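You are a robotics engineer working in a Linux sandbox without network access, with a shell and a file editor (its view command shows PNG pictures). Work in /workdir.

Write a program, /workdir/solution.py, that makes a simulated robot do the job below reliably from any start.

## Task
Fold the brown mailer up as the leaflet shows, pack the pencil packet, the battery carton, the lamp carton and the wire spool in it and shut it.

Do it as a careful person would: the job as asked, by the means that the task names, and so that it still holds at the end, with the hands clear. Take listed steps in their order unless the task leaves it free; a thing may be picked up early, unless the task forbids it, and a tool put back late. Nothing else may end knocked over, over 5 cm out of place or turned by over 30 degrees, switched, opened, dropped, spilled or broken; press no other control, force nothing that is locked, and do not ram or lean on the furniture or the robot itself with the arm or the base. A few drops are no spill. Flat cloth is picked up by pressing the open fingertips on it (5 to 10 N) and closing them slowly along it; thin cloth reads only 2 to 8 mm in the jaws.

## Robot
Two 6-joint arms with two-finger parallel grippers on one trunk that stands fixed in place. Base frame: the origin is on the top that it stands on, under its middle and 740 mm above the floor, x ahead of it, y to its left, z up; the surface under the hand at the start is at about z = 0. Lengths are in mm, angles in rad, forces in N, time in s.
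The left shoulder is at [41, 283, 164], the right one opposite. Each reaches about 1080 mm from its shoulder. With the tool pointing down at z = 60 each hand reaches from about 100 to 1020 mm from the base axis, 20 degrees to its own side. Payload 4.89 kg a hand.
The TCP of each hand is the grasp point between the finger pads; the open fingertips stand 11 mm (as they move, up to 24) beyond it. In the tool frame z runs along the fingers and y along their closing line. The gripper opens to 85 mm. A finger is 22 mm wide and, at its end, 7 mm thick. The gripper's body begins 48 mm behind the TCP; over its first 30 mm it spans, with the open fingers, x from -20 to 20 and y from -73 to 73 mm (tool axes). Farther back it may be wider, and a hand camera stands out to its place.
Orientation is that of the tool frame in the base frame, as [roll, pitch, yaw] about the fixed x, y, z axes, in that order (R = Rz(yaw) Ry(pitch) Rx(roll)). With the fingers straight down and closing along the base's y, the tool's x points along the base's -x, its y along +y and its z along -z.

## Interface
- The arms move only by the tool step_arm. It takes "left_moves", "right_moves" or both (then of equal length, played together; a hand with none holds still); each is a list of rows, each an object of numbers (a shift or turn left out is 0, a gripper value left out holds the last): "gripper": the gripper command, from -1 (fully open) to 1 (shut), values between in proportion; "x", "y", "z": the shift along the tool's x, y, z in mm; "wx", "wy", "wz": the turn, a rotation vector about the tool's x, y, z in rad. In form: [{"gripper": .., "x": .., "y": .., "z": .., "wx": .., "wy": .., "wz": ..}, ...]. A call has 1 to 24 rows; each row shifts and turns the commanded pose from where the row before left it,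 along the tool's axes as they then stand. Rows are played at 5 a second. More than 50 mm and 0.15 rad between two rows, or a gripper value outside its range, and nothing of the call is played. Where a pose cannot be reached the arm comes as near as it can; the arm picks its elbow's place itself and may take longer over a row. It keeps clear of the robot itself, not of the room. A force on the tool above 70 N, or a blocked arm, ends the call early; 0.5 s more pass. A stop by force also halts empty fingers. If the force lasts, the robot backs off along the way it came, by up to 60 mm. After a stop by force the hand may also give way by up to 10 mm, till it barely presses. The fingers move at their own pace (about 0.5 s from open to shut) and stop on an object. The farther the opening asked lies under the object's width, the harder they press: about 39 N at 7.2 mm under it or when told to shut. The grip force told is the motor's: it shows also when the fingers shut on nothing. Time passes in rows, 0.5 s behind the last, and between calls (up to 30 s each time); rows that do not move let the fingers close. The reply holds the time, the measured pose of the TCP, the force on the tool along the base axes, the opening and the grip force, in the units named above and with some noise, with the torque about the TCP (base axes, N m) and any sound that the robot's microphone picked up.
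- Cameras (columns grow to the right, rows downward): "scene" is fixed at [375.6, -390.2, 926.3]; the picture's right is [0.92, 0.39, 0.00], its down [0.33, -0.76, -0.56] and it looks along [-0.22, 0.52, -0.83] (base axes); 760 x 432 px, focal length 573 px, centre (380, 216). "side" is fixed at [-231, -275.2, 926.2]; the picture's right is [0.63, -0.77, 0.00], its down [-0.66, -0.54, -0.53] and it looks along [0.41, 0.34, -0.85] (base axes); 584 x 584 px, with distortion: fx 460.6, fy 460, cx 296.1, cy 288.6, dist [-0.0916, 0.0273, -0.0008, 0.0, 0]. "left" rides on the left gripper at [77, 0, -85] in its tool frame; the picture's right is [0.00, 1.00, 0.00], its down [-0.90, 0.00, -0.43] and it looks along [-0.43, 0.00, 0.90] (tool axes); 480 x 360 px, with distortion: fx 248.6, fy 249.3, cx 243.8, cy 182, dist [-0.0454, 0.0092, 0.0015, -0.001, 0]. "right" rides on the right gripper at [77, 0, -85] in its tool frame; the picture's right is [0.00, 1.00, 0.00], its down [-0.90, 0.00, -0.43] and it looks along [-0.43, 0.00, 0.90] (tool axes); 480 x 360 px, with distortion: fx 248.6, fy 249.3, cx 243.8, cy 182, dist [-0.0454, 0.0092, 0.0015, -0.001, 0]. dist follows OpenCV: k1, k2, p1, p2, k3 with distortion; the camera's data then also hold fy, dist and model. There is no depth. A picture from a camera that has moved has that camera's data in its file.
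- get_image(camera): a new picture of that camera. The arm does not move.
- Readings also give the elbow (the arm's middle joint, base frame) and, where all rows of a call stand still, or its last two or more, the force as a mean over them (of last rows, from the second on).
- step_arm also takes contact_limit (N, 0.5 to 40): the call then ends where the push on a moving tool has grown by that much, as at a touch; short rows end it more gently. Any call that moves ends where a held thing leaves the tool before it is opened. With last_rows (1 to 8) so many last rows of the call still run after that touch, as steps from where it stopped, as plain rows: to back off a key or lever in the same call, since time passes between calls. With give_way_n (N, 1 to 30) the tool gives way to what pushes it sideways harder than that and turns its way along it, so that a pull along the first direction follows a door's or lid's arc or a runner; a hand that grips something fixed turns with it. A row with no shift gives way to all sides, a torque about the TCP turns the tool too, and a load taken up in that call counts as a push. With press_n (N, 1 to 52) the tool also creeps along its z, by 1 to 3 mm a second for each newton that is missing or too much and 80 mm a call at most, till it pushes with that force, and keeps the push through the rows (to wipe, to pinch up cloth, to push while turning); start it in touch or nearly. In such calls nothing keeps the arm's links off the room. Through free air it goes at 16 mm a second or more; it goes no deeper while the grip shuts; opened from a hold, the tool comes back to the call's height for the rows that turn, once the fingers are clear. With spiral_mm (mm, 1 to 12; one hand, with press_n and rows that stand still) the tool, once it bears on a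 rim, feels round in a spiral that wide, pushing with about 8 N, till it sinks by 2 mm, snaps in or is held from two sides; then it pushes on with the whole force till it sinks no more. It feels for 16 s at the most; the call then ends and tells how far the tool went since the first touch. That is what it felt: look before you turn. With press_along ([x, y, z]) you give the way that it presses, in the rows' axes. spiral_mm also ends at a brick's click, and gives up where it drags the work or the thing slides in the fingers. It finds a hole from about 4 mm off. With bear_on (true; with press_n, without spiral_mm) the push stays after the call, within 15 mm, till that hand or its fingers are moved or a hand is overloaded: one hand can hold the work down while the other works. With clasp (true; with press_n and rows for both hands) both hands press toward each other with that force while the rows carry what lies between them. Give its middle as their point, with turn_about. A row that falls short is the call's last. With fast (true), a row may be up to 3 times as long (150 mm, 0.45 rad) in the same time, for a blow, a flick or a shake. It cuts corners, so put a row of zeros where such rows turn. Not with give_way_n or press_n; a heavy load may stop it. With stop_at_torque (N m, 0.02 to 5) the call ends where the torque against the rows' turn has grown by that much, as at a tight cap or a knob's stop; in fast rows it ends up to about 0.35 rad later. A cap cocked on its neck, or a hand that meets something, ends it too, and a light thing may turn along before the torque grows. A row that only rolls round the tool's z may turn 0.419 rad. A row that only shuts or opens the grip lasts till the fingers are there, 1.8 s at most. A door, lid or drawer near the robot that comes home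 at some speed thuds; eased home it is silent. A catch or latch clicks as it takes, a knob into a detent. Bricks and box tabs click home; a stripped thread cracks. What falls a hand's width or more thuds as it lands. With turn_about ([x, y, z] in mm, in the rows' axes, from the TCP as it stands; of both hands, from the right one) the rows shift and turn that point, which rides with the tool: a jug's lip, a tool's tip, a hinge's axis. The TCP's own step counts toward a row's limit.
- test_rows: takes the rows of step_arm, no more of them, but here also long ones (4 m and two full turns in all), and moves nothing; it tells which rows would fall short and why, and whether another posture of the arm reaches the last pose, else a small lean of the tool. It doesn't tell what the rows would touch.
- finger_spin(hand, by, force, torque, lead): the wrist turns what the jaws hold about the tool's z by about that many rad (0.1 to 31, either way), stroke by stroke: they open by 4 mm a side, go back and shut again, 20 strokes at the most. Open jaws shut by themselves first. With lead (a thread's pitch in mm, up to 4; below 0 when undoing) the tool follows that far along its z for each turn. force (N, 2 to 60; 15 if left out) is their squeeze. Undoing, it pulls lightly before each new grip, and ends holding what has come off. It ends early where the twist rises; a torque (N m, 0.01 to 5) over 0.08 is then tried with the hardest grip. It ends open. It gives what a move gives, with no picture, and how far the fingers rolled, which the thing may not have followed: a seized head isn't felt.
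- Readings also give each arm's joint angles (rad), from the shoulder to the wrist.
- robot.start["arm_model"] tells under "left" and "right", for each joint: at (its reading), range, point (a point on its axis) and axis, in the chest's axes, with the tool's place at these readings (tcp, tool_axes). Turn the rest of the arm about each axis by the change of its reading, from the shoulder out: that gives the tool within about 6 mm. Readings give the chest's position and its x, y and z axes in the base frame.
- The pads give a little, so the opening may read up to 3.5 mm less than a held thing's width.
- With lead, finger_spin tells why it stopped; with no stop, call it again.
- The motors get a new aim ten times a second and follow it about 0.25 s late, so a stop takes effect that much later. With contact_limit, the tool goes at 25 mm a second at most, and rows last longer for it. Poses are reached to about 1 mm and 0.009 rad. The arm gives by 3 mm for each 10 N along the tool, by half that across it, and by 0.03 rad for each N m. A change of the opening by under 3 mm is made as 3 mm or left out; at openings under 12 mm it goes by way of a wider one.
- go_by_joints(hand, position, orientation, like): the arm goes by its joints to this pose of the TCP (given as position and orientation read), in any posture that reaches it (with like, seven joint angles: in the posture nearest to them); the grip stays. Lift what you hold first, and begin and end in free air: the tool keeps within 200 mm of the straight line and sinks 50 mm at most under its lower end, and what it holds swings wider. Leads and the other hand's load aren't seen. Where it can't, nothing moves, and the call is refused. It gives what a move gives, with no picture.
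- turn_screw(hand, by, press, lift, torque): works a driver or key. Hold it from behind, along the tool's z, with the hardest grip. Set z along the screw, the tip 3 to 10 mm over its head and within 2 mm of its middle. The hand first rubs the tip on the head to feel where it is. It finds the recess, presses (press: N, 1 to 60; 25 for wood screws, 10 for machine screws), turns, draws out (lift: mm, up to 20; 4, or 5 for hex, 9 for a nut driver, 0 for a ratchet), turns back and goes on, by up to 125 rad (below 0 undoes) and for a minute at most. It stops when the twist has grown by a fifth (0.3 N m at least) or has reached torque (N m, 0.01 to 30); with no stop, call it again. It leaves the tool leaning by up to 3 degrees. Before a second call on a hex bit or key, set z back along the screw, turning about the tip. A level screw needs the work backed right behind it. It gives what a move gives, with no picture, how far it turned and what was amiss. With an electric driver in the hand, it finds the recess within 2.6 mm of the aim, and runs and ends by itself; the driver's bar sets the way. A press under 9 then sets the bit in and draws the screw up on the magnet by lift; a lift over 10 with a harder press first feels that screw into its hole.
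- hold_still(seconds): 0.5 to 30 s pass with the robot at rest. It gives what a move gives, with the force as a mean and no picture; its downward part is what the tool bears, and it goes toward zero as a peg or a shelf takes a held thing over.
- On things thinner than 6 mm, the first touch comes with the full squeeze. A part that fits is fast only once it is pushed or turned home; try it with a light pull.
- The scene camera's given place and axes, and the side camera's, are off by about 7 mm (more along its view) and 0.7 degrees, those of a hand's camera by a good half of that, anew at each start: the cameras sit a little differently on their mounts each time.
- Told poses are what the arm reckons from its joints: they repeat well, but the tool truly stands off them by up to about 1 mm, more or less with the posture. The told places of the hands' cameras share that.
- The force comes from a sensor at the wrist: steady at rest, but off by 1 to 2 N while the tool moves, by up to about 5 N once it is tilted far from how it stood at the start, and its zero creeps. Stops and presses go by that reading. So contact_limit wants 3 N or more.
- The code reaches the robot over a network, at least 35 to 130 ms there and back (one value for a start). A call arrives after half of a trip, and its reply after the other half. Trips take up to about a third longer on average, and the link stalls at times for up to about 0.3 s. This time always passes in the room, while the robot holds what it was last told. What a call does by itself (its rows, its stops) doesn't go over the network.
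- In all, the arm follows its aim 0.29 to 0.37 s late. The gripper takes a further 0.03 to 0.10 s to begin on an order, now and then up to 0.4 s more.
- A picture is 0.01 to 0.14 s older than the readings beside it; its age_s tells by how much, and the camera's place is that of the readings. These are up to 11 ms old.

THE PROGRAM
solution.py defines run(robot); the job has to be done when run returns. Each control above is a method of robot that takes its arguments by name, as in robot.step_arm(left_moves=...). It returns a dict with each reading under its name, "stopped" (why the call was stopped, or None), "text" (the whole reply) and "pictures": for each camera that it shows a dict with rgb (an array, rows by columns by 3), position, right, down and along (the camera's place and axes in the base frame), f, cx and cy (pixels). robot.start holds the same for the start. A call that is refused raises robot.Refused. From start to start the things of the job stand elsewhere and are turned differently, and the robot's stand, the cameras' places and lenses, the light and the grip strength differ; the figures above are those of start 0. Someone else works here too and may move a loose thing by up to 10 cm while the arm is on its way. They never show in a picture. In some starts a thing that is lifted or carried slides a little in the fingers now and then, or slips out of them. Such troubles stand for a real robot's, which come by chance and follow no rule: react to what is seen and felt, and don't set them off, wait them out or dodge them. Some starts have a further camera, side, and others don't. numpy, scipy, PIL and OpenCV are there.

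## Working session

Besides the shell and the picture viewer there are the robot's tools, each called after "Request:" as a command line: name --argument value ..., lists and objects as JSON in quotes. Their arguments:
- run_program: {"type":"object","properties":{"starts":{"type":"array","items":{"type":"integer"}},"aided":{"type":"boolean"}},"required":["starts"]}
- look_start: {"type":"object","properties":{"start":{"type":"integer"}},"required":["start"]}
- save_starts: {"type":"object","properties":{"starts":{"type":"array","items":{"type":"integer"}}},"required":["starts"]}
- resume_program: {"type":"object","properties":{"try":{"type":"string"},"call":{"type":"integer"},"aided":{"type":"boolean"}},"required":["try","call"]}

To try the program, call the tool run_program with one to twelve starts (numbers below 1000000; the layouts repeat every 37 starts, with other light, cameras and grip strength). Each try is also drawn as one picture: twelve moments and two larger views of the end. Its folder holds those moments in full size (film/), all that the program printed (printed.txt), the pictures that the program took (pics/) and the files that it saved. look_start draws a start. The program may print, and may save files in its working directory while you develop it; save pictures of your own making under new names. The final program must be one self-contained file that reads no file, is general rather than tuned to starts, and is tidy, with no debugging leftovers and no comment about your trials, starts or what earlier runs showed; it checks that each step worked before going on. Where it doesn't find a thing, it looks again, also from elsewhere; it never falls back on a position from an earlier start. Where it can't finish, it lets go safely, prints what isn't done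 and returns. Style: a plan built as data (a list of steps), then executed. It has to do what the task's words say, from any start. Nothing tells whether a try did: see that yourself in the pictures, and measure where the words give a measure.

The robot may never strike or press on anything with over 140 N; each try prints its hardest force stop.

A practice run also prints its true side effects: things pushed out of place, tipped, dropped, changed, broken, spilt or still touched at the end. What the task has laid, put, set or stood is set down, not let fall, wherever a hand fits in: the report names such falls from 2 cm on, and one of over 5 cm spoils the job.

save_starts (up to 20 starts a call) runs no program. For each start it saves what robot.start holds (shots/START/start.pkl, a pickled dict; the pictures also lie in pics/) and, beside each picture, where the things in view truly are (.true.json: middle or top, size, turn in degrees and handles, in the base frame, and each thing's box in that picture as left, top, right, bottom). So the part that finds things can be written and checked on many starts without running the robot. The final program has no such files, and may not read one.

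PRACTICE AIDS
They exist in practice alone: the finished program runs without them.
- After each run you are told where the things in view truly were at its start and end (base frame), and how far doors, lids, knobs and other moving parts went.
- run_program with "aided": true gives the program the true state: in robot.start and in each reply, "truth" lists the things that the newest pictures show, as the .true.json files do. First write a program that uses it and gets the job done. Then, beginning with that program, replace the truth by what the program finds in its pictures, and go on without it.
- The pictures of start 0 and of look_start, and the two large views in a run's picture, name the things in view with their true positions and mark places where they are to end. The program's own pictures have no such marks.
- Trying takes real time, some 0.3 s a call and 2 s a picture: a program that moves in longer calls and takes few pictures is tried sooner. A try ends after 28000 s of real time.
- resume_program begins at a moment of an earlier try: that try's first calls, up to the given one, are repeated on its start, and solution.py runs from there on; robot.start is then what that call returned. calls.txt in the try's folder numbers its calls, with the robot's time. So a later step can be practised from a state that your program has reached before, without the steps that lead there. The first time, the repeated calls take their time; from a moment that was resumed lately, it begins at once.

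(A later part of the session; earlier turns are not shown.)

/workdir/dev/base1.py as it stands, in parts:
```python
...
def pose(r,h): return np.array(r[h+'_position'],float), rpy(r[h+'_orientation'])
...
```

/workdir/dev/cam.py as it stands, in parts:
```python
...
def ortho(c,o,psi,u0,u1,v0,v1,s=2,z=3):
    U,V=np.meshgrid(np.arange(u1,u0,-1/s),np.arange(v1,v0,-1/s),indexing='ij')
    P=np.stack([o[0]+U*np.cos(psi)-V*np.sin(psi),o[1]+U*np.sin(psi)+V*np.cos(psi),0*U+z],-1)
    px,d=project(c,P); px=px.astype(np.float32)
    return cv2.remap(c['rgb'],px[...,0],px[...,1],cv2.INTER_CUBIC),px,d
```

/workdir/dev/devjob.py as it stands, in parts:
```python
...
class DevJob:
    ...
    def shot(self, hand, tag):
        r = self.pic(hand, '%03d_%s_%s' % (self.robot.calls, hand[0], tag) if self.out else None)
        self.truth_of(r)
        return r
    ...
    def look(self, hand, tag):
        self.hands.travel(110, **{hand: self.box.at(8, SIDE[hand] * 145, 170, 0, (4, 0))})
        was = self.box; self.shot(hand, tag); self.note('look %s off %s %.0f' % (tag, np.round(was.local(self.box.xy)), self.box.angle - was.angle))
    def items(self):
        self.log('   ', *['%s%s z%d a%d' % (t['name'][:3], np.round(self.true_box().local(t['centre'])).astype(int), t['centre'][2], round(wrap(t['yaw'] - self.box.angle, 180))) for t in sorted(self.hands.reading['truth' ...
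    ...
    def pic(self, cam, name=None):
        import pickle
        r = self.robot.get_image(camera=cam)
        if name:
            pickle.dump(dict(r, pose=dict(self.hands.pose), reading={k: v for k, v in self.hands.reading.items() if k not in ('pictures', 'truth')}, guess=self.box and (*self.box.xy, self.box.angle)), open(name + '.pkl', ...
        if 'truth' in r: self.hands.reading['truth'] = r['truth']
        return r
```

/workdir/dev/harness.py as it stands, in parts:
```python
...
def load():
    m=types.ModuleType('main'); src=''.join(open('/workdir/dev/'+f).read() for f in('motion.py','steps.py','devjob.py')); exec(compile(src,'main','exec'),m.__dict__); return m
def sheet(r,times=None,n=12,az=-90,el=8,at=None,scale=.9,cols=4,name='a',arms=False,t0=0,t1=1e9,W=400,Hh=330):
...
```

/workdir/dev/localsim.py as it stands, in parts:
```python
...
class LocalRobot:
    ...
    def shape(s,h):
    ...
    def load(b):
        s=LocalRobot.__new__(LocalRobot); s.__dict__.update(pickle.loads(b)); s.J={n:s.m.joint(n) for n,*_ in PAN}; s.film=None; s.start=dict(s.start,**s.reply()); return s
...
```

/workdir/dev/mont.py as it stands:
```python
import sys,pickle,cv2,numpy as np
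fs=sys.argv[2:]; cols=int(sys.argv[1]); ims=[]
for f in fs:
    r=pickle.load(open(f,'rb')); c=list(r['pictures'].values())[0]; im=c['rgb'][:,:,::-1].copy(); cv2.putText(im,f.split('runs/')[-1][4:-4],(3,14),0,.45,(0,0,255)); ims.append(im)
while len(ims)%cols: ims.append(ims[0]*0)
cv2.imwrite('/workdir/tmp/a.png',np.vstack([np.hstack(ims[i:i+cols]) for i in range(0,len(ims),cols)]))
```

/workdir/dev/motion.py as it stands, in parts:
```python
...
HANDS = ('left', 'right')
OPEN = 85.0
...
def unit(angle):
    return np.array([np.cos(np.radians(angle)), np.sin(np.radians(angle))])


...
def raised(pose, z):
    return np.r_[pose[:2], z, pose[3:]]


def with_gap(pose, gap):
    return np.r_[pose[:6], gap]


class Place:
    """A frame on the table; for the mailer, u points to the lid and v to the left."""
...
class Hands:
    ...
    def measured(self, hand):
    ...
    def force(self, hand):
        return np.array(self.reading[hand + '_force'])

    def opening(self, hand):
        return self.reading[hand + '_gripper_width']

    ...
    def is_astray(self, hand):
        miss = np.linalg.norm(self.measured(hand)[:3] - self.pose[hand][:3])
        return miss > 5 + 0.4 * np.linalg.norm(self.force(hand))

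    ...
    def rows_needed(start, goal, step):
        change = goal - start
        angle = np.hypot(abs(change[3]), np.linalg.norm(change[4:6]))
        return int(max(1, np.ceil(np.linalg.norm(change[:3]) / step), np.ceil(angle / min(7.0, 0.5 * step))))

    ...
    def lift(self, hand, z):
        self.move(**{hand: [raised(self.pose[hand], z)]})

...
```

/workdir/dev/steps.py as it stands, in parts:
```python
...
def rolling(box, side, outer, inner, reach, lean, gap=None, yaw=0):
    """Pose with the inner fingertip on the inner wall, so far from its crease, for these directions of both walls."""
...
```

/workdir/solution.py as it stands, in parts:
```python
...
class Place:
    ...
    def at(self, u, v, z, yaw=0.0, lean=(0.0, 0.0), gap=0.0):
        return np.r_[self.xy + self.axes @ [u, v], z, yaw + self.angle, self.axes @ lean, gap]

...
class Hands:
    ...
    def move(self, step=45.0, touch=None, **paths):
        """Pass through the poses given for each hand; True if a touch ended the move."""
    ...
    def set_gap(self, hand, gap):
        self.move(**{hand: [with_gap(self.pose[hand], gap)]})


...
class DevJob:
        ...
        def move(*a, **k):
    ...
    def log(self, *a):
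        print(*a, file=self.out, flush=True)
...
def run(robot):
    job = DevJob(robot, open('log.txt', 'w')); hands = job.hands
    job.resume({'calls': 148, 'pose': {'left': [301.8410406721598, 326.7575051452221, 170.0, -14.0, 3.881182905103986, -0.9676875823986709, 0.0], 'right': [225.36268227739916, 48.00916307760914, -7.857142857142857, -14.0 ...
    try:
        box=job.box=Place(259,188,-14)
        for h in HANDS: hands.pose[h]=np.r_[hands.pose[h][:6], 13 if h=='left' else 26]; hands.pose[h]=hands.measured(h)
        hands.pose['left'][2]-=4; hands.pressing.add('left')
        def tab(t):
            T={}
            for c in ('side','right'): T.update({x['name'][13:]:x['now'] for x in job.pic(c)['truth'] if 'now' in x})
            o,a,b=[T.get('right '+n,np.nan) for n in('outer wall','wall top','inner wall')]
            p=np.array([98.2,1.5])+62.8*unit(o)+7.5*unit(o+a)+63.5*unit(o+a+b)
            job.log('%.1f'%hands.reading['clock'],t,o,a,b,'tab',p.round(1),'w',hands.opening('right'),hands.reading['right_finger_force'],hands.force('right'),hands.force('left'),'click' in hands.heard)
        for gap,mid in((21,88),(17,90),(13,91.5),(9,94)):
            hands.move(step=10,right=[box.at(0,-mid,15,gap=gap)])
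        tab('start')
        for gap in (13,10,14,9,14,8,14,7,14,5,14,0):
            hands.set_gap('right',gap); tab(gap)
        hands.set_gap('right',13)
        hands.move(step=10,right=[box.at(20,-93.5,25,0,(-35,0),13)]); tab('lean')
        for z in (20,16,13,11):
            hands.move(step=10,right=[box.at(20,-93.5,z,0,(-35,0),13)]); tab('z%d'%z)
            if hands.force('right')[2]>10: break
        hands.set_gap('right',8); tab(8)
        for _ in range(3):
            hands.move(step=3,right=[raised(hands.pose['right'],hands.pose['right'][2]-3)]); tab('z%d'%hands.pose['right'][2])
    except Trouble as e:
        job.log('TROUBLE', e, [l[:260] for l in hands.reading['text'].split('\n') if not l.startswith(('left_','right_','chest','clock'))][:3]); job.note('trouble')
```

```bash
cd /workdir/dev; python3 - <<'E'
s=open('../solution.py').read()
a=s.index("        for gap in (13,10,14"); b=s.index("    except Trouble as e:\n        job.log('TROUBLE'")
s=s[:a]+'''        hands.set_gap('right',13)
        hands.move(step=10,right=[box.at(20,-94,25,0,(-35,0),13),box.at(20,-94,17,0,(-35,0),13)]); tab('lean')
        hands.set_gap('right',8); tab(8)
        for z in (14,11,8,5,2,0):
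            hands.move(step=3,right=[box.at(20,-94.5,z,0,(-35,0),8)]); tab('z%d'%z)
        for gap in (13,0,13):
            hands.set_gap('right',gap); tab(gap)
'''+s[b:]
open('../solution.py','w').write(s)
E
```

```text
(no output)
```

Request:
resume_program --try "068_start4" --call 198 --aided true

```text
start 4: the program ran to its end; ended at 384 s after 32 calls; force stops 0; side effects: kit box left front ear is still touched; kit box left back ear is still touched; kit box right roll is still touched; kit box right inner is still touched; picture: runs/071_start4/film.png
truly, at the start (base frame, mm): brown mailer middle [49.0, 176.0, 2.0], turned -128.0 degrees; pencil packet middle [215.0, -165.0, 13.0], turned -87.0 degrees; brown mailer inside top [52.0, 174.0, 3.0], turned -128.0 degrees; battery carton middle [153.0, -153.0, 14.0], turned -95.0 degrees; lamp carton middle [90.0, -175.0, 13.0], turned -84.0 degrees; wire spool middle [25.0, -157.0, 14.0], turned -90.0 degrees; mailer leaflet middle [619.0, 70.0, 133.0], turned -91.0 degrees; orange t-shirt middle [359.0, -441.0, 39.0], its own corners (two of the hem, then the upper outer ends) [[419.0, -417.0, 5.0], [368.0, -464.0, 5.0], [251.0, -431.0, 5.0], [334.0, -402.0, 5.0]], the middle of its top edge [343.0, -419.0, 80.0], 17% lying open; calculator middle [620.0, -475.0, 10.0], turned -102.0 degrees; shirt tub middle [340.0, -455.0, 35.0], turned 0.0 degrees; grey work board middle [555.0, 155.0, 700.0], turned -90.0 degrees; tower base middle [555.0, 155.0, 708.0], turned -90.0 degrees; small generator middle [475.0, 43.0, 723.0], turned 90.0 degrees; brown mailer left lid wing middle [259.0, 151.0, 2.0], turned to 0.0 degrees (shut 90.0, open 0.0); rotor hub middle [475.0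, -15.0, 701.0], turned -90.0 degrees; brown mailer tuck flap middle [257.0, 12.0, 2.0], turned to -0.0 degrees (shut 90.0, open 0.0)
truly, at the end (base frame, mm): brown mailer middle [265.0, 186.0, 2.0], turned -101.0 degrees; brown mailer inside top [269.0, 186.0, 3.0], turned -101.0 degrees; battery carton middle [153.0, -153.0, 14.0], turned -95.0 degrees; lamp carton middle [90.0, -175.0, 13.0], turned -84.0 degrees; wire spool middle [25.0, -157.0, 14.0], turned -90.0 degrees; brown mailer right outer wall middle [247.0, 90.0, 33.0], turned to 89.9 degrees (shut 90.0, open 0.0); brown mailer right inner wall middle [248.0, 97.0, 36.0], turned to 109.4 degrees (shut 90.0, open 0.0); brown mailer right front ear middle [216.0, 99.0, 31.0], turned to 89.6 degrees (shut 90.0, open 0.0); brown mailer right wall top middle [247.0, 93.0, 66.0], turned to 68.4 degrees (shut 90.0, open 0.0); brown mailer left front ear middle [251.0, 291.0, 31.0], turned to 78.2 degrees (shut 90.0, open 0.0); brown mailer left back ear middle [315.0, 278.0, 31.0], turned to 79.9 degrees (shut 90.0, open 0.0); brown mailer left outer wall middle [289.0, 314.0, 2.0], turned to 0.8 degrees (shut 90.0, open 0.0); brown mailer left lid wing middle [349.0, 283.0, 122.0], turned to 0.2 degrees (shut 90.0, open 0.0); brown mailer left wall top middle [295.0, 348.0, 2.0], turned to -0.0 degrees (shut 90.0, open 0.0); brown mailer front wall middle [208.0, 197.0, 33.0], turned to 91.3 degrees (shut 90.0, open 0.0); brown mailer right lid wing middle [308.0, 66.0, 122.0], turned to 0.2 degrees (shut 90.0, open 0.0)
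truly, parts that move: brown mailer left lid wing turns from 90 (shut) to 0 (open) degrees: 0 at the start, 0 to 0.2 on the way, 0.2 at the end; brown mailer tuck flap turns from 90 (shut) to 0 (open) degrees: -0 at the start, -0 to -0 on the way, -0 at the end; brown mailer right inner wall turns from 90 (shut) to 0 (open) degrees: 75.2 at the start, 75.2 to 111.6 on the way, 109.4 at the end; brown mailer right outer wall turns from 90 (shut) to 0 (open) degrees: 89.2 at the start, 89 to 90 on the way, 89.9 at the end; brown mailer right wall top turns from 90 (shut) to 0 (open) degrees: 86.7 at the start, 68.4 to 86.7 on the way, 68.4 at the end; brown mailer left back ear turns from 90 (shut) to 0 (open) degrees: 81.3 at the start, 79.3 to 82.4 on the way, 79.9 at the end; brown mailer left front ear turns from 90 (shut) to 0 (open) degrees: 81.1 at the start, 77.6 to 81.9 on the way, 78.2 at the end; brown mailer left outer wall turns from 90 (shut) to 0 (open) degrees: 0.1 at the start, 0.1 to 1 on the way, 0.8 at the end
```

```bash
cd /workdir; dev/T 150 . 230
```

```text
== 071_start4
369.1 start 90.0 69.3 110.7 tab [91.2 3.5] w 9.2 2.1 [0.7 3.8 0. ] [0.4 0.7 9.6] False
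373.3 lean 89.8 69.5 107.5 tab [87.9 3.5] w 13.6 1.1 [-3.3 -0.7 2.7] [0.3 0.1 8.3] False
374.5 8 90.0 69.1 110.9 tab [91.2 3.5] w 10.8 5.8 [-3.5 -0.5 2.5] [0.3 0.8 8.4] False
375.8 z14 90.0 68.9 111.1 tab [91.2 3.5] w 10.8 5.5 [-3.3 -0.5 6.8] [0.3 0.9 8.7] False
377.0 z11 90.0 68.5 111.5 tab [91.2 3.5] w 10.8 5.6 [-2.8 -3. 12.1] [0.5 0.9 8.4] False
378.2 z8 90.0 68.4 111.6 tab [91.2 3.6] w 10.8 6.5 [-6. -4.1 18.2] [0.3 0.9 8.4] False
379.4 z5 90.0 68.5 111.4 tab [91.1 3.5] w 10.4 6.6 [-5.6 -6.6 26.4] [0.5 1. 8. ] False
380.6 z2 90.0 68.9 110.9 tab [91. 3.5] w 10.4 6.1 [-4.8 -9.3 32.9] [0.4 1.1 8.3] False
381.7 z0 90.0 69.4 110.3 tab [90.8 3.4] w 10.8 6.2 [-3.4 -7.9 38. ] [0.5 1.2 8.1] False
TROUBLE the right hand fell short of its pose ["right joints allow a turn about the tool's z of: [1.571, -4.538]"]
383.7 trouble (265 186 2|-11) riw=109 rwt=68 lfe=78 lbe=80 low=1 L[0 1 8] R[-1 2 2] 
```

```bash
cd /workdir/dev; cat cam.py; ./mk 065_start4 shove <<'E'
job.look('right','x'); box=job.box
hands.move(right=[box.at(-25,-100,100,0,(0,0),OPEN), box.at(-22,-93,14,0,(25.5,0),OPEN)]); job.shot('right','slot')
hands.move(right=[box.at(-25,-100,40,0,(20,0),OPEN),box.at(-22,-215,16,0,(25.5,0),OPEN)]); job.shot('right','tab')
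E
```

```text
import numpy as np, cv2, pickle
def project(c,P):
    P=np.asarray(P,float)-c['position']; z=P@c['along']; x=P@c['right']/z; y=P@c['down']/z
    if 'dist' in c:
        k1,k2,p1,p2,k3=c['dist']; r=x*x+y*y; g=1+r*(k1+r*(k2+r*k3))
        x,y=x*g+2*p1*x*y+p2*(r+2*x*x), y*g+p1*(r+2*y*y)+2*p2*x*y
    return np.stack([c['cx']+c['f']*x,c['cy']+c.get('fy',c['f'])*y],-1),z
def ortho(c,o,psi,u0,u1,v0,v1,s=2,z=3):
    U,V=np.meshgrid(np.arange(u1,u0,-1/s),np.arange(v1,v0,-1/s),indexing='ij')
    P=np.stack([o[0]+U*np.cos(psi)-V*np.sin(psi),o[1]+U*np.sin(psi)+V*np.cos(psi),0*U+z],-1)
    px,d=project(c,P); px=px.astype(np.float32)
    return cv2.remap(c['rgb'],px[...,0],px[...,1],cv2.INTER_CUBIC),px,d
```

Request:
resume_program --try "065_start4" --call 80 --aided true

```text
start 4: the program crashed; ended at 148 s after 3 calls; force stops 0; side effects: none; picture: runs/072_start4/film.png
truly, at the start (base frame, mm): brown mailer middle [49.0, 176.0, 2.0], turned -128.0 degrees; pencil packet middle [215.0, -165.0, 13.0], turned -87.0 degrees; brown mailer inside top [52.0, 174.0, 3.0], turned -128.0 degrees; battery carton middle [153.0, -153.0, 14.0], turned -95.0 degrees; lamp carton middle [90.0, -175.0, 13.0], turned -84.0 degrees; wire spool middle [25.0, -157.0, 14.0], turned -90.0 degrees; mailer leaflet middle [619.0, 70.0, 133.0], turned -91.0 degrees; orange t-shirt middle [359.0, -441.0, 39.0], its own corners (two of the hem, then the upper outer ends) [[419.0, -417.0, 5.0], [368.0, -464.0, 5.0], [251.0, -431.0, 5.0], [334.0, -402.0, 5.0]], the middle of its top edge [343.0, -419.0, 80.0], 17% lying open; calculator middle [620.0, -475.0, 10.0], turned -102.0 degrees; shirt tub middle [340.0, -455.0, 35.0], turned 0.0 degrees;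 grey work board middle [555.0, 155.0, 700.0], turned -90.0 degrees; tower base middle [555.0, 155.0, 708.0], turned -90.0 degrees; small generator middle [475.0, 43.0, 723.0], turned 90.0 degrees; brown mailer left lid wing middle [259.0, 151.0, 2.0], turned to 0.0 degrees (shut 90.0, open 0.0); rotor hub middle [475.0, -15.0, 701.0], turned -90.0 degrees; brown mailer tuck flap middle [257.0, 12.0, 2.0], turned to -0.0 degrees (shut 90.0, open 0.0)
truly, at the end (base frame, mm): brown mailer middle [261.0, 188.0, 2.0], turned -104.0 degrees; pencil packet middle [215.0, -165.0, 13.0], turned -87.0 degrees; brown mailer inside top [265.0, 187.0, 3.0], turned -104.0 degrees; battery carton middle [153.0, -153.0, 14.0], turned -95.0 degrees; lamp carton middle [90.0, -175.0, 13.0], turned -84.0 degrees; wire spool middle [25.0, -157.0, 14.0], turned -90.0 degrees; brown mailer right lid wing middle [351.0, 51.0, 105.0], turned to 0.2 degrees (shut 90.0, open 0.0); brown mailer right back ear middle [306.0, 52.0, 26.0], turned to -9.7 degrees (shut 90.0, open 0.0); brown mailer left lid wing middle [405.0, 265.0, 105.0], turned to 0.3 degrees (shut 90.0, open 0.0); brown mailer right outer wall middle [229.0, 62.0, 2.0], turned to 0.0 degrees (shut 90.0, open 0.0); brown mailer right wall top middle [220.0, 28.0, 2.0], turned to 0.0 degrees (shut 90.0, open 0.0); brown mailer lid middle [378.0, 158.0, 105.0], turned to -7.7 degrees (shut 90.0, open 0.0); brown mailer right inner wall middle [212.0, -5.0, 2.0], turned to 0.0 degrees (shut 90.0, open 0.0); brown mailer tuck flap middle [425.0, 146.0, 174.0], turned to 0.5 degrees (shut 90.0, open 0.0); brown mailer right front ear middle [145.0, 92.0, 2.0], turned to 0.1 degrees (shut 90.0, open 0.0); brown mailer back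 wall middle [332.0, 170.0, 30.0], turned to 62.7 degrees (shut 90.0, open 0.0)
truly, parts that move: brown mailer left lid wing turns from 90 (shut) to 0 (open) degrees: 0 at the start, 0 to 0.3 on the way, 0.3 at the end; brown mailer tuck flap turns from 90 (shut) to 0 (open) degrees: -0 at the start, -42 to 89.3 on the way, 0.5 at the end; brown mailer lid turns from 90 (shut) to 0 (open) degrees: 0 at the start, -58.8 to 88.2 on the way, -7.7 at the end; brown mailer back wall turns from 90 (shut) to 0 (open) degrees: -0 at the start, -0 to 147.5 on the way, 62.7 at the end; brown mailer right lid wing turns from 90 (shut) to 0 (open) degrees: 0.3 at the start, 0.2 to 0.3 on the way, 0.2 at the end; brown mailer left back ear turns from 90 (shut) to 0 (open) degrees: 0.2 at the start, -27.7 to 0.2 on the way, -9.7 at the end; brown mailer right back ear turns from 90 (shut) to 0 (open) degrees: 0.2 at the start, -27.7 to 0.2 on the way, -9.7 at the end; brown mailer left outer wall turns from 90 (shut) to 0 (open) degrees: 0 at the start, 0 to 0 on the way, 0 at the end
Traceback (most recent call last):
  File "solution.py", line 877, in run
    hands.move(right=[box.at(-25,-100,100,0,(0,0),OPEN), box.at(-22,-93,14,0,(25.5,0),OPEN)]); job.shot('right','slot')
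    ~~~~~~~~~~^^^^^^^^^^^^^^^^^^^^^^^^^^^^^^^^^^^^^^^^^^^^^^^^^^^^^^^^^^^^^^^^^^^^^^^^^^^^^^^
  File "solution.py", line 820, in move
    try: return inner(*a, **k)
                ~~~~~^^^^^^^^^
  File "solution.py", line 127, in move
    self.reading = self.robot.step_arm(**call)
                   ~~~~~~~~~~~~~~~~~~~^^^^^^^^
  File "solution.py", line 803, in call
    return f(*a, **k)
Refused: row 2 steps farther than a row can; nothing moved
```

```bash
cd /workdir; dev/T 150 . 230; python3 dev/mont.py 2 runs/072*/*slot.pkl runs/072*/*tab.pkl; python3 -c "
import cv2; a=cv2.imread('tmp/a.png'); cv2.imwrite('tmp/a.png',cv2.resize(a,None,fx=1.7,fy=1.7,interpolation=cv2.INTER_CUBIC))"
```

```text
== 072_start4
147.6 look x off [-0. -6.] 0 (261 188 2|-14) rbe=-10 l=-8 bw=63 L[0 -1 0] R[1 1 0] Traceback (most recent call last):
  File "/workdir/dev/mont.py", line 4, in <module>
    r=pickle.load(open(f,'rb')); c=list(r['pictures'].values())[0]; im=c['rgb'][:,:,::-1].copy(); cv2.putText(im,f.split('runs/')[-1][4:-4],(3,14),0,.45,(0,0,255)); ims.append(im)
                  ~~~~^^^^^^^^
FileNotFoundError: [Errno 2] No such file or directory: 'runs/072*/*slot.pkl'
```

View /workdir/tmp/a.png

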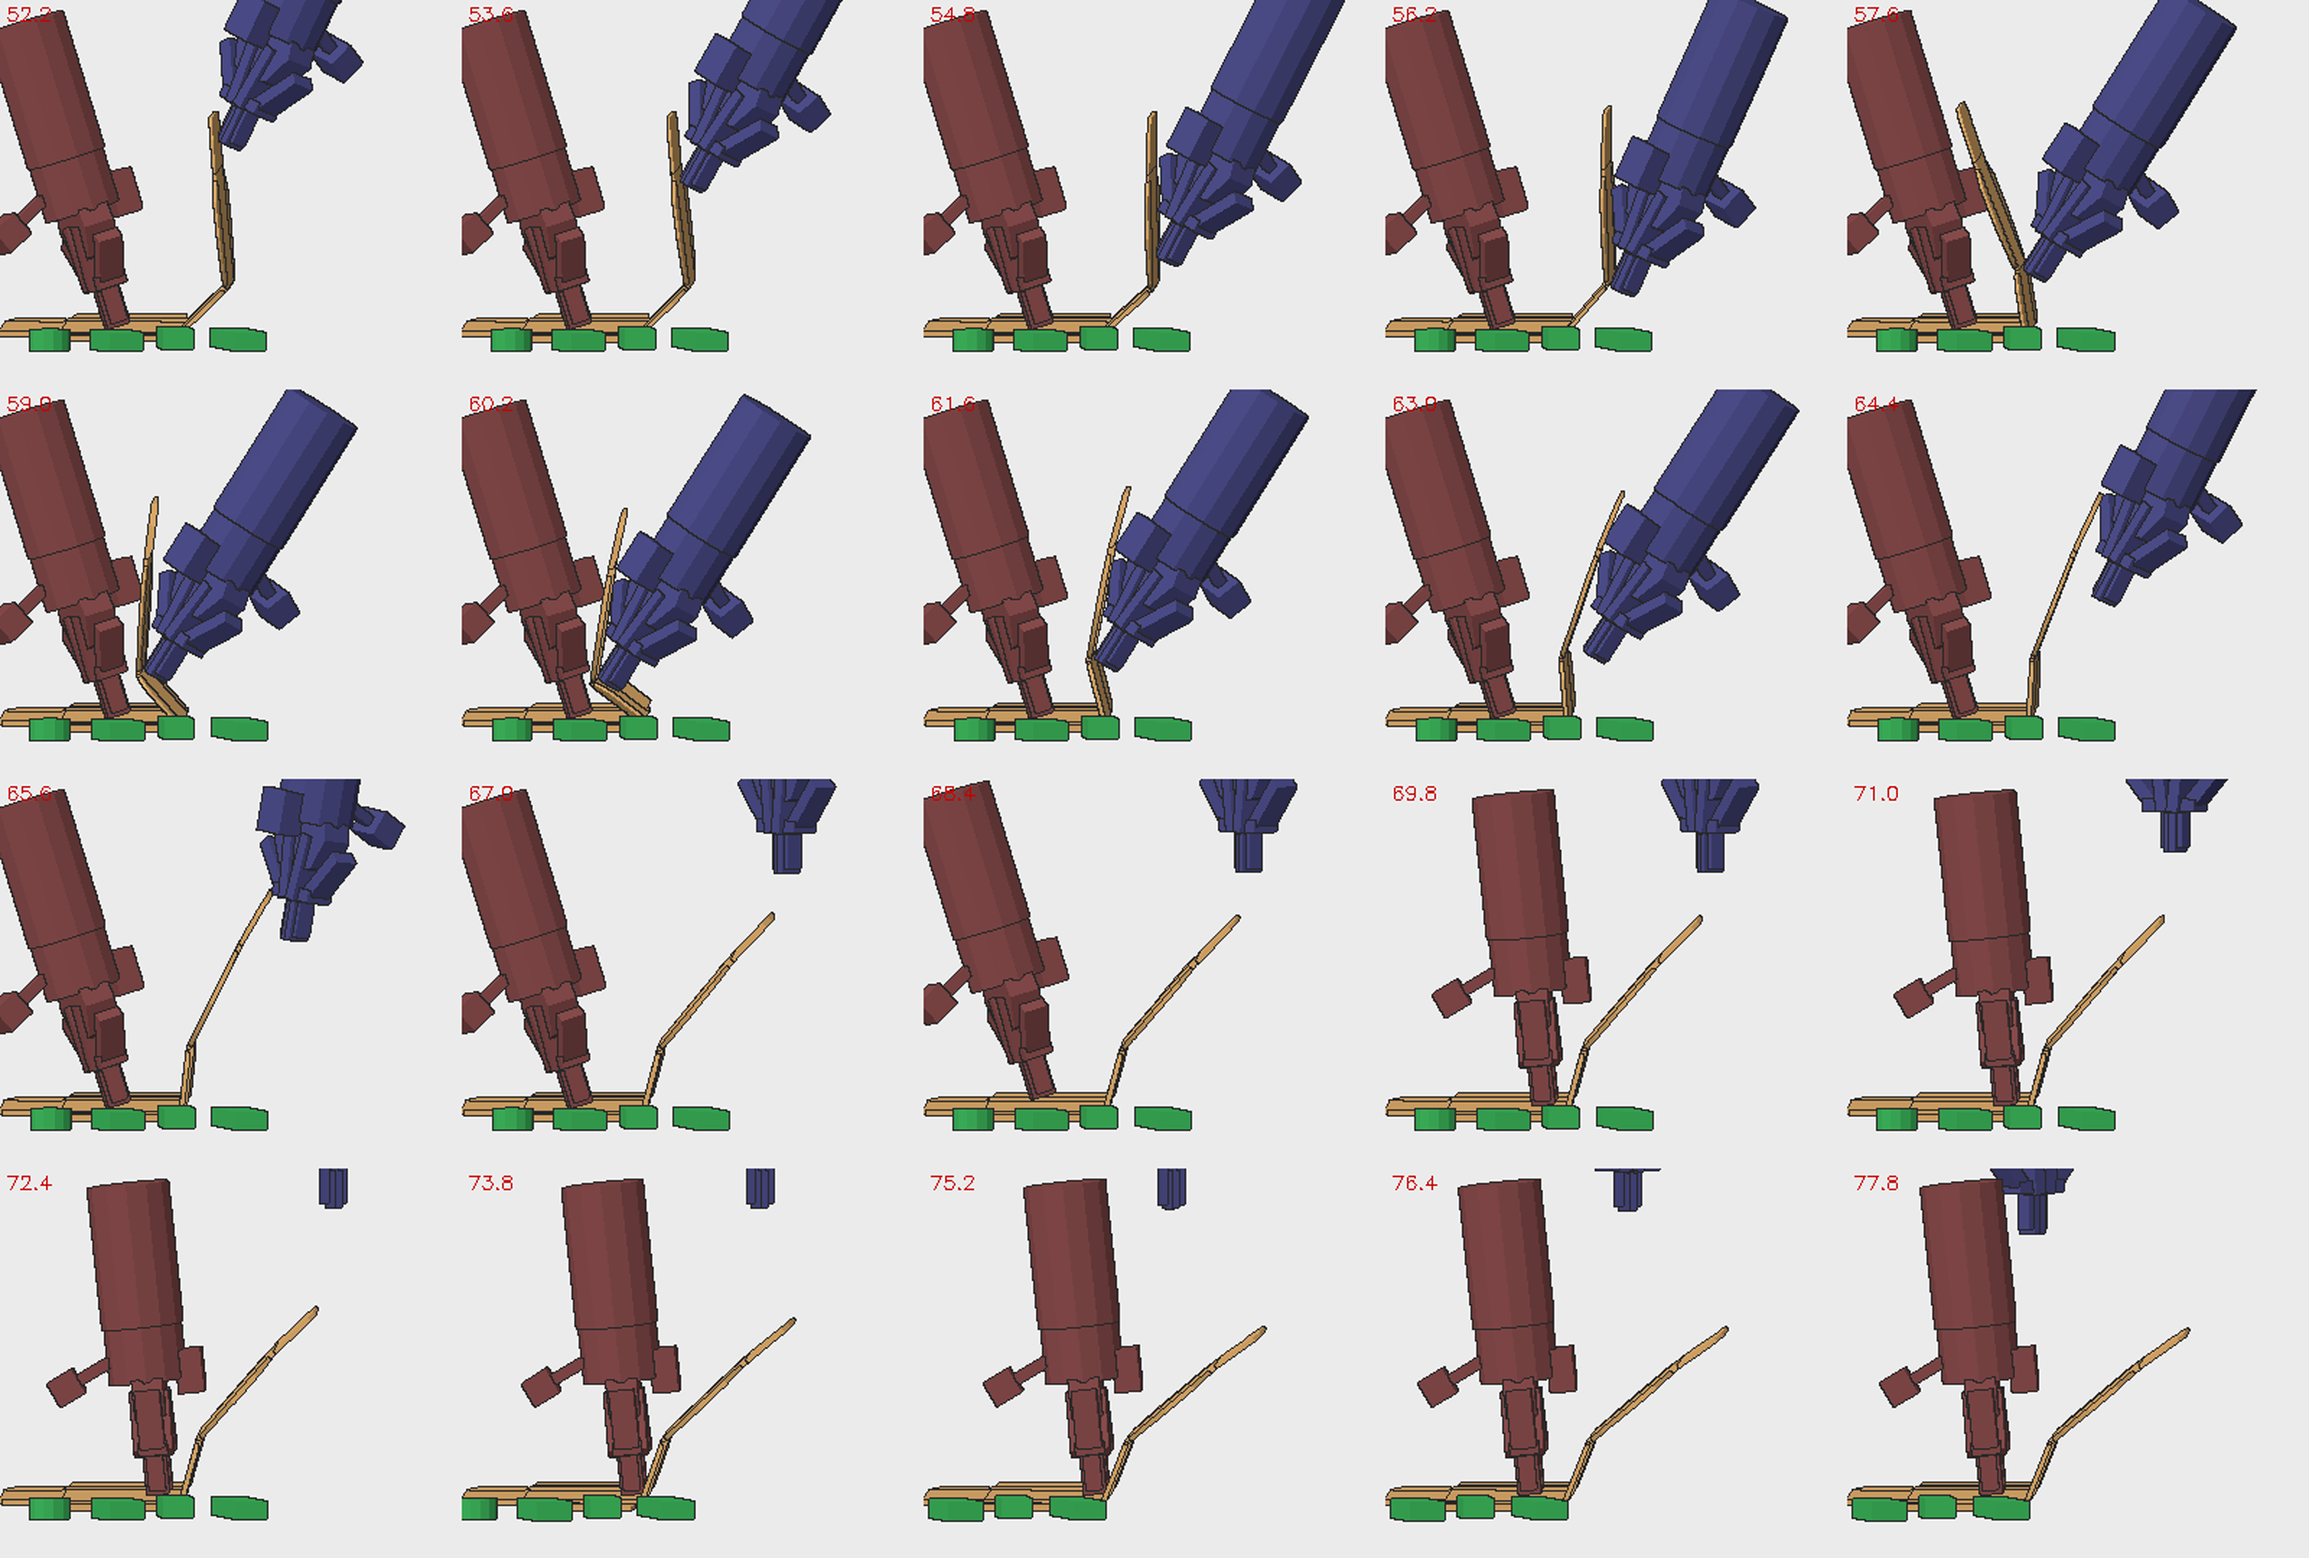

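```bash
cd /workdir/dev; python3 - <<'E'
s=open('motion.py').read()
s=s.replace("""        return int(max(1, np.ceil(np.linalg.norm(change[:3]) / step), np.ceil(angle / min(7.0, 0.5 * step))))""","""        length = np.linalg.norm(change[:3])
        longest = length + 0.43 * angle + 0.3 * abs(change[6])
        return int(np.ceil(max(1, length / step, longest / 49, angle / min(7.0, 0.5 * step))))""")
open('motion.py','w').write(s)
E
./mk 065_start4 shove <<'E'
job.look('right','x'); box=job.box
hands.move(right=[box.at(-25,-100,100,0,(0,0),OPEN), box.at(0,-93,16,0,(-10,0),OPEN)]); job.shot('right','slot')
hands.move(right=[box.at(-25,-100,60,0,(0,0),OPEN),box.at(0,-215,60,0,(0,0),OPEN),box.at(0,-215,16,0,(-10,0),OPEN)]); job.shot('right','tab')
E
rm ../tmp/a.png
```

```text
(no output)
```

Request:
resume_program --try "065_start4" --call 80 --aided true

```text
start 4: the program ran to its end; ended at 152 s after 6 calls; force stops 0; side effects: none; picture: runs/073_start4/film.png
truly, at the start (base frame, mm): brown mailer middle [49.0, 176.0, 2.0], turned -128.0 degrees; pencil packet middle [215.0, -165.0, 13.0], turned -87.0 degrees; brown mailer inside top [52.0, 174.0, 3.0], turned -128.0 degrees; battery carton middle [153.0, -153.0, 14.0], turned -95.0 degrees; lamp carton middle [90.0, -175.0, 13.0], turned -84.0 degrees; wire spool middle [25.0, -157.0, 14.0], turned -90.0 degrees; mailer leaflet middle [619.0, 70.0, 133.0], turned -91.0 degrees; orange t-shirt middle [359.0, -441.0, 39.0], its own corners (two of the hem, then the upper outer ends) [[419.0, -417.0, 5.0], [368.0, -464.0, 5.0], [251.0, -431.0, 5.0], [334.0, -402.0, 5.0]], the middle of its top edge [343.0, -419.0, 80.0], 17% lying open; calculator middle [620.0, -475.0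, 10.0], turned -102.0 degrees; shirt tub middle [340.0, -455.0, 35.0], turned 0.0 degrees; grey work board middle [555.0, 155.0, 700.0], turned -90.0 degrees; tower base middle [555.0, 155.0, 708.0], turned -90.0 degrees; small generator middle [475.0, 43.0, 723.0], turned 90.0 degrees; brown mailer left lid wing middle [259.0, 151.0, 2.0], turned to 0.0 degrees (shut 90.0, open 0.0); rotor hub middle [475.0, -15.0, 701.0], turned -90.0 degrees; brown mailer tuck flap middle [257.0, 12.0, 2.0], turned to -0.0 degrees (shut 90.0, open 0.0)
truly, at the end (base frame, mm): brown mailer middle [261.0, 188.0, 2.0], turned -104.0 degrees; pencil packet middle [215.0, -165.0, 13.0], turned -87.0 degrees; brown mailer inside top [265.0, 187.0, 3.0], turned -104.0 degrees; battery carton middle [153.0, -153.0, 14.0], turned -95.0 degrees; lamp carton middle [90.0, -175.0, 13.0], turned -84.0 degrees; wire spool middle [25.0, -157.0, 14.0], turned -90.0 degrees; brown mailer right inner wall middle [212.0, -5.0, 2.0], turned to 0.0 degrees (shut 90.0, open 0.0); brown mailer right wall top middle [220.0, 28.0, 2.0], turned to 0.0 degrees (shut 90.0, open 0.0); brown mailer right outer wall middle [229.0, 62.0, 2.0], turned to 0.0 degrees (shut 90.0, open 0.0); brown mailer right back ear middle [306.0, 52.0, 26.0], turned to -9.7 degrees (shut 90.0, open 0.0); brown mailer right front ear middle [145.0, 92.0, 2.0], turned to 0.1 degrees (shut 90.0, open 0.0); goods tray middle [120.0, -165.0, 6.0], turned -90.0 degrees; brown mailer right lid wing middle [351.0, 51.0, 105.0], turned to 0.2 degrees (shut 90.0, open 0.0); brown mailer left lid wing middle [405.0, 265.0, 105.0], turned to 0.3 degrees (shut 90.0, open 0.0); brown mailer tuck flap middle [425.0, 146.0, 174.0], turned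 to 0.5 degrees (shut 90.0, open 0.0); brown mailer back wall middle [332.0, 170.0, 30.0], turned to 62.7 degrees (shut 90.0, open 0.0)
truly, parts that move: brown mailer left lid wing turns from 90 (shut) to 0 (open) degrees: 0 at the start, 0 to 0.3 on the way, 0.3 at the end; brown mailer tuck flap turns from 90 (shut) to 0 (open) degrees: -0 at the start, -0 to 0.5 on the way, 0.5 at the end; brown mailer back wall turns from 90 (shut) to 0 (open) degrees: 62.7 at the start, 62.7 to 62.7 on the way, 62.7 at the end; brown mailer front wall turns from 90 (shut) to 0 (open) degrees: 0.4 at the start, 0.4 to 0.4 on the way, 0.4 at the end; brown mailer right outer wall turns from 90 (shut) to 0 (open) degrees: 0 at the start, 0 to 0 on the way, 0 at the end; brown mailer right back ear turns from 90 (shut) to 0 (open) degrees: -9.7 at the start, -9.7 to -9.7 on the way, -9.7 at the end; brown mailer lid turns from 90 (shut) to 0 (open) degrees: -7.7 at the start, -7.7 to -7.7 on the way, -7.7 at the end; brown mailer left back ear turns from 90 (shut) to 0 (open) degrees: -9.7 at the start, -9.7 to -9.7 on the way, -9.7 at the end
```

```bash
cd /workdir/dev; python3 - <<'E'
from cam import *
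import glob
ims=[]
for tag,v0 in(('slot',-93),('tab',-222)):
    r=pickle.load(open(glob.glob('../runs/073*/*%s.pkl'%tag)[0],'rb')); c=r['pictures']['right']; c={k:np.array(v) if isinstance(v,list) else v for k,v in c.items()}
    im,_,_=ortho(c,(261,188),np.radians(-14),-70,70,v0-22,v0+22,s=6); im=np.ascontiguousarray(np.rot90(im,-1))
    for k in range(0,im.shape[0],12): cv2.line(im,(0,k),(8 if k%60 else 20,k),(255,0,0))
    ims.append(im)
cv2.imwrite('../tmp/a.png',np.vstack(ims)[:,:,::-1])
E
```

```text
(no output)
```

View /workdir/tmp/a.png

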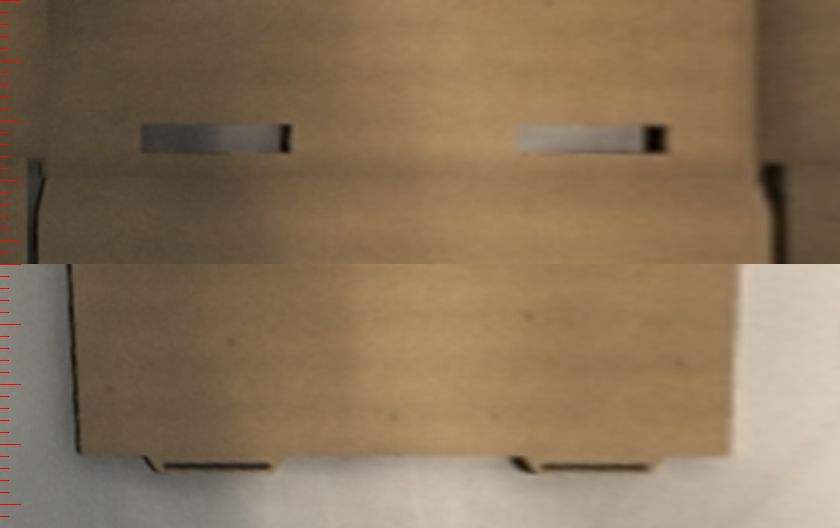

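```bash
cd /workdir/dev; grep "(2[0-9][0-9], " ../runs/068*/log.txt | cut -c1-100; ./mk 065_start4 ears <<'E'
box=job.box=Place(259,188,-14)
for h in HANDS: hands.pose[h]=np.r_[hands.pose[h][:6], 13 if h=='left' else rolling(box,-1,90,190,34,20)[6]]; hands.pose[h]=hands.measured(h)
hands.pose['left'][2]-=3; hands.pressing.add('left')
def tab(t):
    T={}
    for c in ('side','right'): T.update({x['name'][13:]:x['now'] for x in job.pic(c)['truth'] if 'now' in x})
    o,a,b=[T.get('right '+n,np.nan) for n in('outer wall','wall top','inner wall')]
    p=np.array([98.2,1.5])+62.8*unit(o)+7.5*unit(o+a)+63.5*unit(o+a+b)
    job.log('%.1f'%hands.reading['clock'],t,o,a,b,'tab',p.round(1),T.get('front wall'),T.get('back wall'),'w',hands.opening('right'),hands.reading['right_finger_force'],hands.force('right'),hands.force('left'),'click' in hands.heard)
tab('start')
hands.move(left=[raised(with_gap(hands.pose['left'],17),hands.pose['left'][2]+2.5)]); tab('eased')
for point in ((205, 40, 14), (218, 45, 8), (230, 49, 3), (240, 52, 0)):
    hands.move(step=10, right=[rolling(box, -1, 90, *point)]); tab(point)
for gap,mid in((31,84.2),(26,86.5),(21,88),(17,90),(13,91.5),(9,94.5)):
    hands.move(step=10,right=[box.at(0,-mid,15,gap=gap)])
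tab('9')
hands.move(step=3,right=[box.at(0,-95,6,gap=9)]); tab('drag')
for gap in (16,9,16,30):
    hands.set_gap('right',gap); tab(gap)
hands.lift('left',100); tab('left off')
E
```

```text
352.7 (205, 40, 14) (259 188 2|-14 t0) rwt=66 riw=43 lfe=80 lbe=80 L[0 1 7] R[-2  0  5]  
354.5 (218, 45, 8) (259 188 2|-14 t0) rwt=68 riw=62 lbe=80 lfe=80 L[-1  1  8] R[-1 -3  7]  
358.3 (230, 49, 3) (259 188 2|-14 t0) rwt=82 riw=58 lbe=81 lfe=81 L[ 0  1 11] R[1 0 2]  
359.9 (240, 52, 0) (259 188 2|-14 t0) riw=69 rwt=82 lbe=81 lfe=81 L[ 0  1 11] R[0 2 2]  
```

Request:
resume_program --try "068_start4" --call 190 --aided true

```text
start 4: the program ran to its end; ended at 372 s after 30 calls; force stops 0; side effects: kit box left front ear is still touched; kit box left back ear is still touched; picture: runs/074_start4/film.png
truly, at the start (base frame, mm): brown mailer middle [49.0, 176.0, 2.0], turned -128.0 degrees; pencil packet middle [215.0, -165.0, 13.0], turned -87.0 degrees; brown mailer inside top [52.0, 174.0, 3.0], turned -128.0 degrees; battery carton middle [153.0, -153.0, 14.0], turned -95.0 degrees; lamp carton middle [90.0, -175.0, 13.0], turned -84.0 degrees; wire spool middle [25.0, -157.0, 14.0], turned -90.0 degrees; mailer leaflet middle [619.0, 70.0, 133.0], turned -91.0 degrees; orange t-shirt middle [359.0, -441.0, 39.0], its own corners (two of the hem, then the upper outer ends) [[419.0, -417.0, 5.0], [368.0, -464.0, 5.0], [251.0, -431.0, 5.0], [334.0, -402.0, 5.0]], the middle of its top edge [343.0, -419.0, 80.0], 17% lying open; calculator middle [620.0, -475.0, 10.0], turned -102.0 degrees; shirt tub middle [340.0, -455.0, 35.0], turned 0.0 degrees; grey work board middle [555.0, 155.0, 700.0], turned -90.0 degrees; tower base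 middle [555.0, 155.0, 708.0], turned -90.0 degrees; small generator middle [475.0, 43.0, 723.0], turned 90.0 degrees; brown mailer left lid wing middle [259.0, 151.0, 2.0], turned to 0.0 degrees (shut 90.0, open 0.0); rotor hub middle [475.0, -15.0, 701.0], turned -90.0 degrees; brown mailer tuck flap middle [257.0, 12.0, 2.0], turned to -0.0 degrees (shut 90.0, open 0.0)
truly, at the end (base frame, mm): brown mailer middle [259.0, 188.0, 2.0], turned -104.0 degrees; pencil packet middle [215.0, -165.0, 13.0], turned -87.0 degrees; brown mailer inside top [262.0, 187.0, 3.0], turned -104.0 degrees; battery carton middle [153.0, -153.0, 14.0], turned -95.0 degrees; lamp carton middle [90.0, -175.0, 13.0], turned -84.0 degrees; wire spool middle [25.0, -157.0, 14.0], turned -90.0 degrees; brown mailer right inner wall middle [237.0, 100.0, 36.0], turned to 107.5 degrees (shut 90.0, open 0.0); brown mailer right outer wall middle [235.0, 92.0, 33.0], turned to 89.8 degrees (shut 90.0, open 0.0); brown mailer right wall top middle [236.0, 95.0, 66.0], turned to 69.7 degrees (shut 90.0, open 0.0); brown mailer right back ear middle [268.0, 87.0, 32.0], turned to 89.6 degrees (shut 90.0, open 0.0); brown mailer right front ear middle [204.0, 103.0, 32.0], turned to 89.6 degrees (shut 90.0, open 0.0); brown mailer left front ear middle [250.0, 294.0, 32.0], turned to 75.1 degrees (shut 90.0, open 0.0); brown mailer left back ear middle [315.0, 278.0, 32.0], turned to 75.5 degrees (shut 90.0, open 0.0); brown mailer left outer wall middle [289.0, 314.0, 2.0], turned to 0.2 degrees (shut 90.0, open 0.0); brown mailer left lid wing middle [351.0, 279.0, 122.0], turned to 0.2 degrees (shut 90.0, open 0.0); brown mailer left wall top middle [298.0, 348.0, 2.0], turned to -0.1 degrees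 (shut 90.0, open 0.0)
truly, parts that move: brown mailer left lid wing turns from 90 (shut) to 0 (open) degrees: 0 at the start, 0 to 0.2 on the way, 0.2 at the end; brown mailer tuck flap turns from 90 (shut) to 0 (open) degrees: -0 at the start, -0 to -0 on the way, -0 at the end; brown mailer right outer wall turns from 90 (shut) to 0 (open) degrees: -0.1 at the start, -0.1 to 103.9 on the way, 89.8 at the end; brown mailer right wall top turns from 90 (shut) to 0 (open) degrees: 1 at the start, -0.1 to 99.2 on the way, 69.7 at the end; brown mailer right inner wall turns from 90 (shut) to 0 (open) degrees: -0 at the start, -0 to 107.5 on the way, 107.5 at the end; brown mailer right front ear turns from 90 (shut) to 0 (open) degrees: 80.9 at the start, 80.8 to 146.6 on the way, 89.6 at the end; brown mailer right back ear turns from 90 (shut) to 0 (open) degrees: 82.9 at the start, 82.9 to 135.3 on the way, 89.6 at the end; brown mailer right lid wing turns from 90 (shut) to 0 (open) degrees: 0.2 at the start, 0.2 to 0.2 on the way, 0.2 at the end
```

```bash
cd /workdir; dev/T 150 . 230
```

```text
== 074_start4
350.9 start 90.4 50.9 39.7 tab [28.4 67.9] None None w 42.0 0.8 [-0.6 -1.8 3.7] [0.4 1.6 6.7] False
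352.1 eased 90.4 51.0 39.6 tab [28.4 67.9] None None w 42.0 0.6 [-0.8 -2. 3.8] [-0.1 0.8 2.8] False
354.1 (205, 40, 14) 90.4 74.8 36.0 tab [31.3 43.3] None None w 41.6 0.1 [-0.5 -0.6 3.5] [-0.1 0.5 3.7] False
355.4 (218, 45, 8) 90.4 85.6 37.8 tab [37.5 29.5] None None w 41.2 0.4 [-0.6 0.2 2.9] [-0.1 0.9 4.1] False
357.3 (230, 49, 3) 90.4 98.9 39.7 tab [48.7 15.2] None None w 34.4 0.8 [-0.2 0.3 3.1] [-0.2 0.3 4.4] False
360.0 (240, 52, 0) 90.4 99.1 50.4 tab [58.5 8.1] None None w 30.4 1.5 [0.1 0.3 0.5] [0.1 0.9 2.1] False
368.8 9 89.6 70.8 103.9 tab [85.3 3.6] None None w 14.0 12.4 [0.2 2.4 2.9] [0.1 0. 1.8] False
370.6 drag 89.6 70.3 105.1 tab [86.1 3.6] None None w 13.6 12.3 [-1.2 0.8 17.4] [0.3 -0.1 1.5] False
TROUBLE the right hand fell short of its pose ["right joints allow a turn about the tool's z of: [1.745, -4.189]"]
372.4 trouble (259 188 2|-14) riw=108 rwt=70 lfe=75 lbe=76 L[0 0 1] R[0 1 0] 
```

```bash
cd /workdir/dev; python3 - <<'E'
s=open('motion.py').read()
s=s.replace("return miss > 5 + 0.4 * np.linalg.norm(self.force(hand))","return miss > 12 + 0.4 * np.linalg.norm(self.force(hand)) or f'{hand} hand out of reach' in self.reading['text']")
open('motion.py','w').write(s)
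s=open('../solution.py').read()
s=s.replace("return miss > 5 + 0.4","return miss > 12 + 0.4").replace("('side','right')","('scene','left','right')").replace("[2]+2.5)","[2]+1.2)")
a=s.index("        for gap,mid in((31"); b=s.index("    except Trouble as e:\n        job.log('TROUBLE'")
s=s[:a]+'''        for gap,mid in((31,84.2),(26,86.5),(21,88),(17,90),(0,94.5)):
            hands.move(step=10,right=[box.at(0,-mid,15,gap=gap)])
        tab('0')
        for gap in (13,10,13,10):
            hands.set_gap('right',gap); tab(gap)
        hands.move(step=3,right=[box.at(0,-95,6,gap=10)]); tab('drag')
        for gap in (16,30):
            hands.set_gap('right',gap); tab(gap)
        hands.lift('left',100); tab('left off')
'''+s[b:]
open('../solution.py','w').write(s)
E
```

```text
(no output)
```

Request:
resume_program --try "068_start4" --call 190 --aided true

```text
start 4: the program ran to its end; ended at 382 s after 64 calls; force stops 0; side effects: none; picture: runs/075_start4/film.png
truly, at the start (base frame, mm): brown mailer middle [49.0, 176.0, 2.0], turned -128.0 degrees; pencil packet middle [215.0, -165.0, 13.0], turned -87.0 degrees; brown mailer inside top [52.0, 174.0, 3.0], turned -128.0 degrees; battery carton middle [153.0, -153.0, 14.0], turned -95.0 degrees; lamp carton middle [90.0, -175.0, 13.0], turned -84.0 degrees; wire spool middle [25.0, -157.0, 14.0], turned -90.0 degrees; mailer leaflet middle [619.0, 70.0, 133.0], turned -91.0 degrees; orange t-shirt middle [359.0, -441.0, 39.0], its own corners (two of the hem, then the upper outer ends) [[419.0, -417.0, 5.0], [368.0, -464.0, 5.0], [251.0, -431.0, 5.0], [334.0, -402.0, 5.0]], the middle of its top edge [343.0, -419.0, 80.0], 17% lying open; calculator middle [620.0, -475.0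, 10.0], turned -102.0 degrees; shirt tub middle [340.0, -455.0, 35.0], turned 0.0 degrees; grey work board middle [555.0, 155.0, 700.0], turned -90.0 degrees; tower base middle [555.0, 155.0, 708.0], turned -90.0 degrees; small generator middle [475.0, 43.0, 723.0], turned 90.0 degrees; brown mailer left lid wing middle [259.0, 151.0, 2.0], turned to 0.0 degrees (shut 90.0, open 0.0); rotor hub middle [475.0, -15.0, 701.0], turned -90.0 degrees; brown mailer tuck flap middle [257.0, 12.0, 2.0], turned to -0.0 degrees (shut 90.0, open 0.0)
truly, at the end (base frame, mm): brown mailer middle [258.0, 187.0, 2.0], turned -104.0 degrees; pencil packet middle [215.0, -165.0, 13.0], turned -87.0 degrees; brown mailer inside top [262.0, 186.0, 3.0], turned -104.0 degrees; battery carton middle [153.0, -153.0, 14.0], turned -95.0 degrees; lamp carton middle [90.0, -175.0, 13.0], turned -84.0 degrees; wire spool middle [25.0, -157.0, 14.0], turned -90.0 degrees; brown mailer right outer wall middle [235.0, 91.0, 33.0], turned to 89.8 degrees (shut 90.0, open 0.0); brown mailer right inner wall middle [237.0, 99.0, 36.0], turned to 107.5 degrees (shut 90.0, open 0.0); brown mailer right front ear middle [205.0, 102.0, 31.0], turned to 89.6 degrees (shut 90.0, open 0.0); brown mailer right wall top middle [236.0, 95.0, 66.0], turned to 69.6 degrees (shut 90.0, open 0.0); brown mailer left lid wing middle [349.0, 279.0, 122.0], turned to 0.2 degrees (shut 90.0, open 0.0); brown mailer left front ear middle [250.0, 294.0, 31.0], turned to 75.1 degrees (shut 90.0, open 0.0); brown mailer left back ear middle [314.0, 278.0, 31.0], turned to 75.2 degrees (shut 90.0, open 0.0); brown mailer back wall middle [315.0, 173.0, 33.0], turned to 91.3 degrees (shut 90.0, open 0.0); brown mailer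 front wall middle [202.0, 201.0, 33.0], turned to 91.3 degrees (shut 90.0, open 0.0); brown mailer right lid wing middle [297.0, 64.0, 122.0], turned to 0.2 degrees (shut 90.0, open 0.0)
truly, parts that move: brown mailer left lid wing turns from 90 (shut) to 0 (open) degrees: 0 at the start, 0 to 0.2 on the way, 0.2 at the end; brown mailer tuck flap turns from 90 (shut) to 0 (open) degrees: -0 at the start, -0 to -0 on the way, -0 at the end; brown mailer right wall top turns from 90 (shut) to 0 (open) degrees: 50.9 at the start, 50.9 to 98 on the way, 69.6 at the end; brown mailer right inner wall turns from 90 (shut) to 0 (open) degrees: 39.7 at the start, 39.6 to 110.6 on the way, 107.5 at the end; brown mailer right outer wall turns from 90 (shut) to 0 (open) degrees: 90.4 at the start, 87.8 to 90.4 on the way, 89.8 at the end; brown mailer left front ear turns from 90 (shut) to 0 (open) degrees: 80.1 at the start, 74.7 to 80.8 on the way, 75.1 at the end; brown mailer left back ear turns from 90 (shut) to 0 (open) degrees: 80 at the start, 74.8 to 80.7 on the way, 75.2 at the end; brown mailer right front ear turns from 90 (shut) to 0 (open) degrees: 90 at the start, 89.4 to 90 on the way, 89.6 at the end
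```

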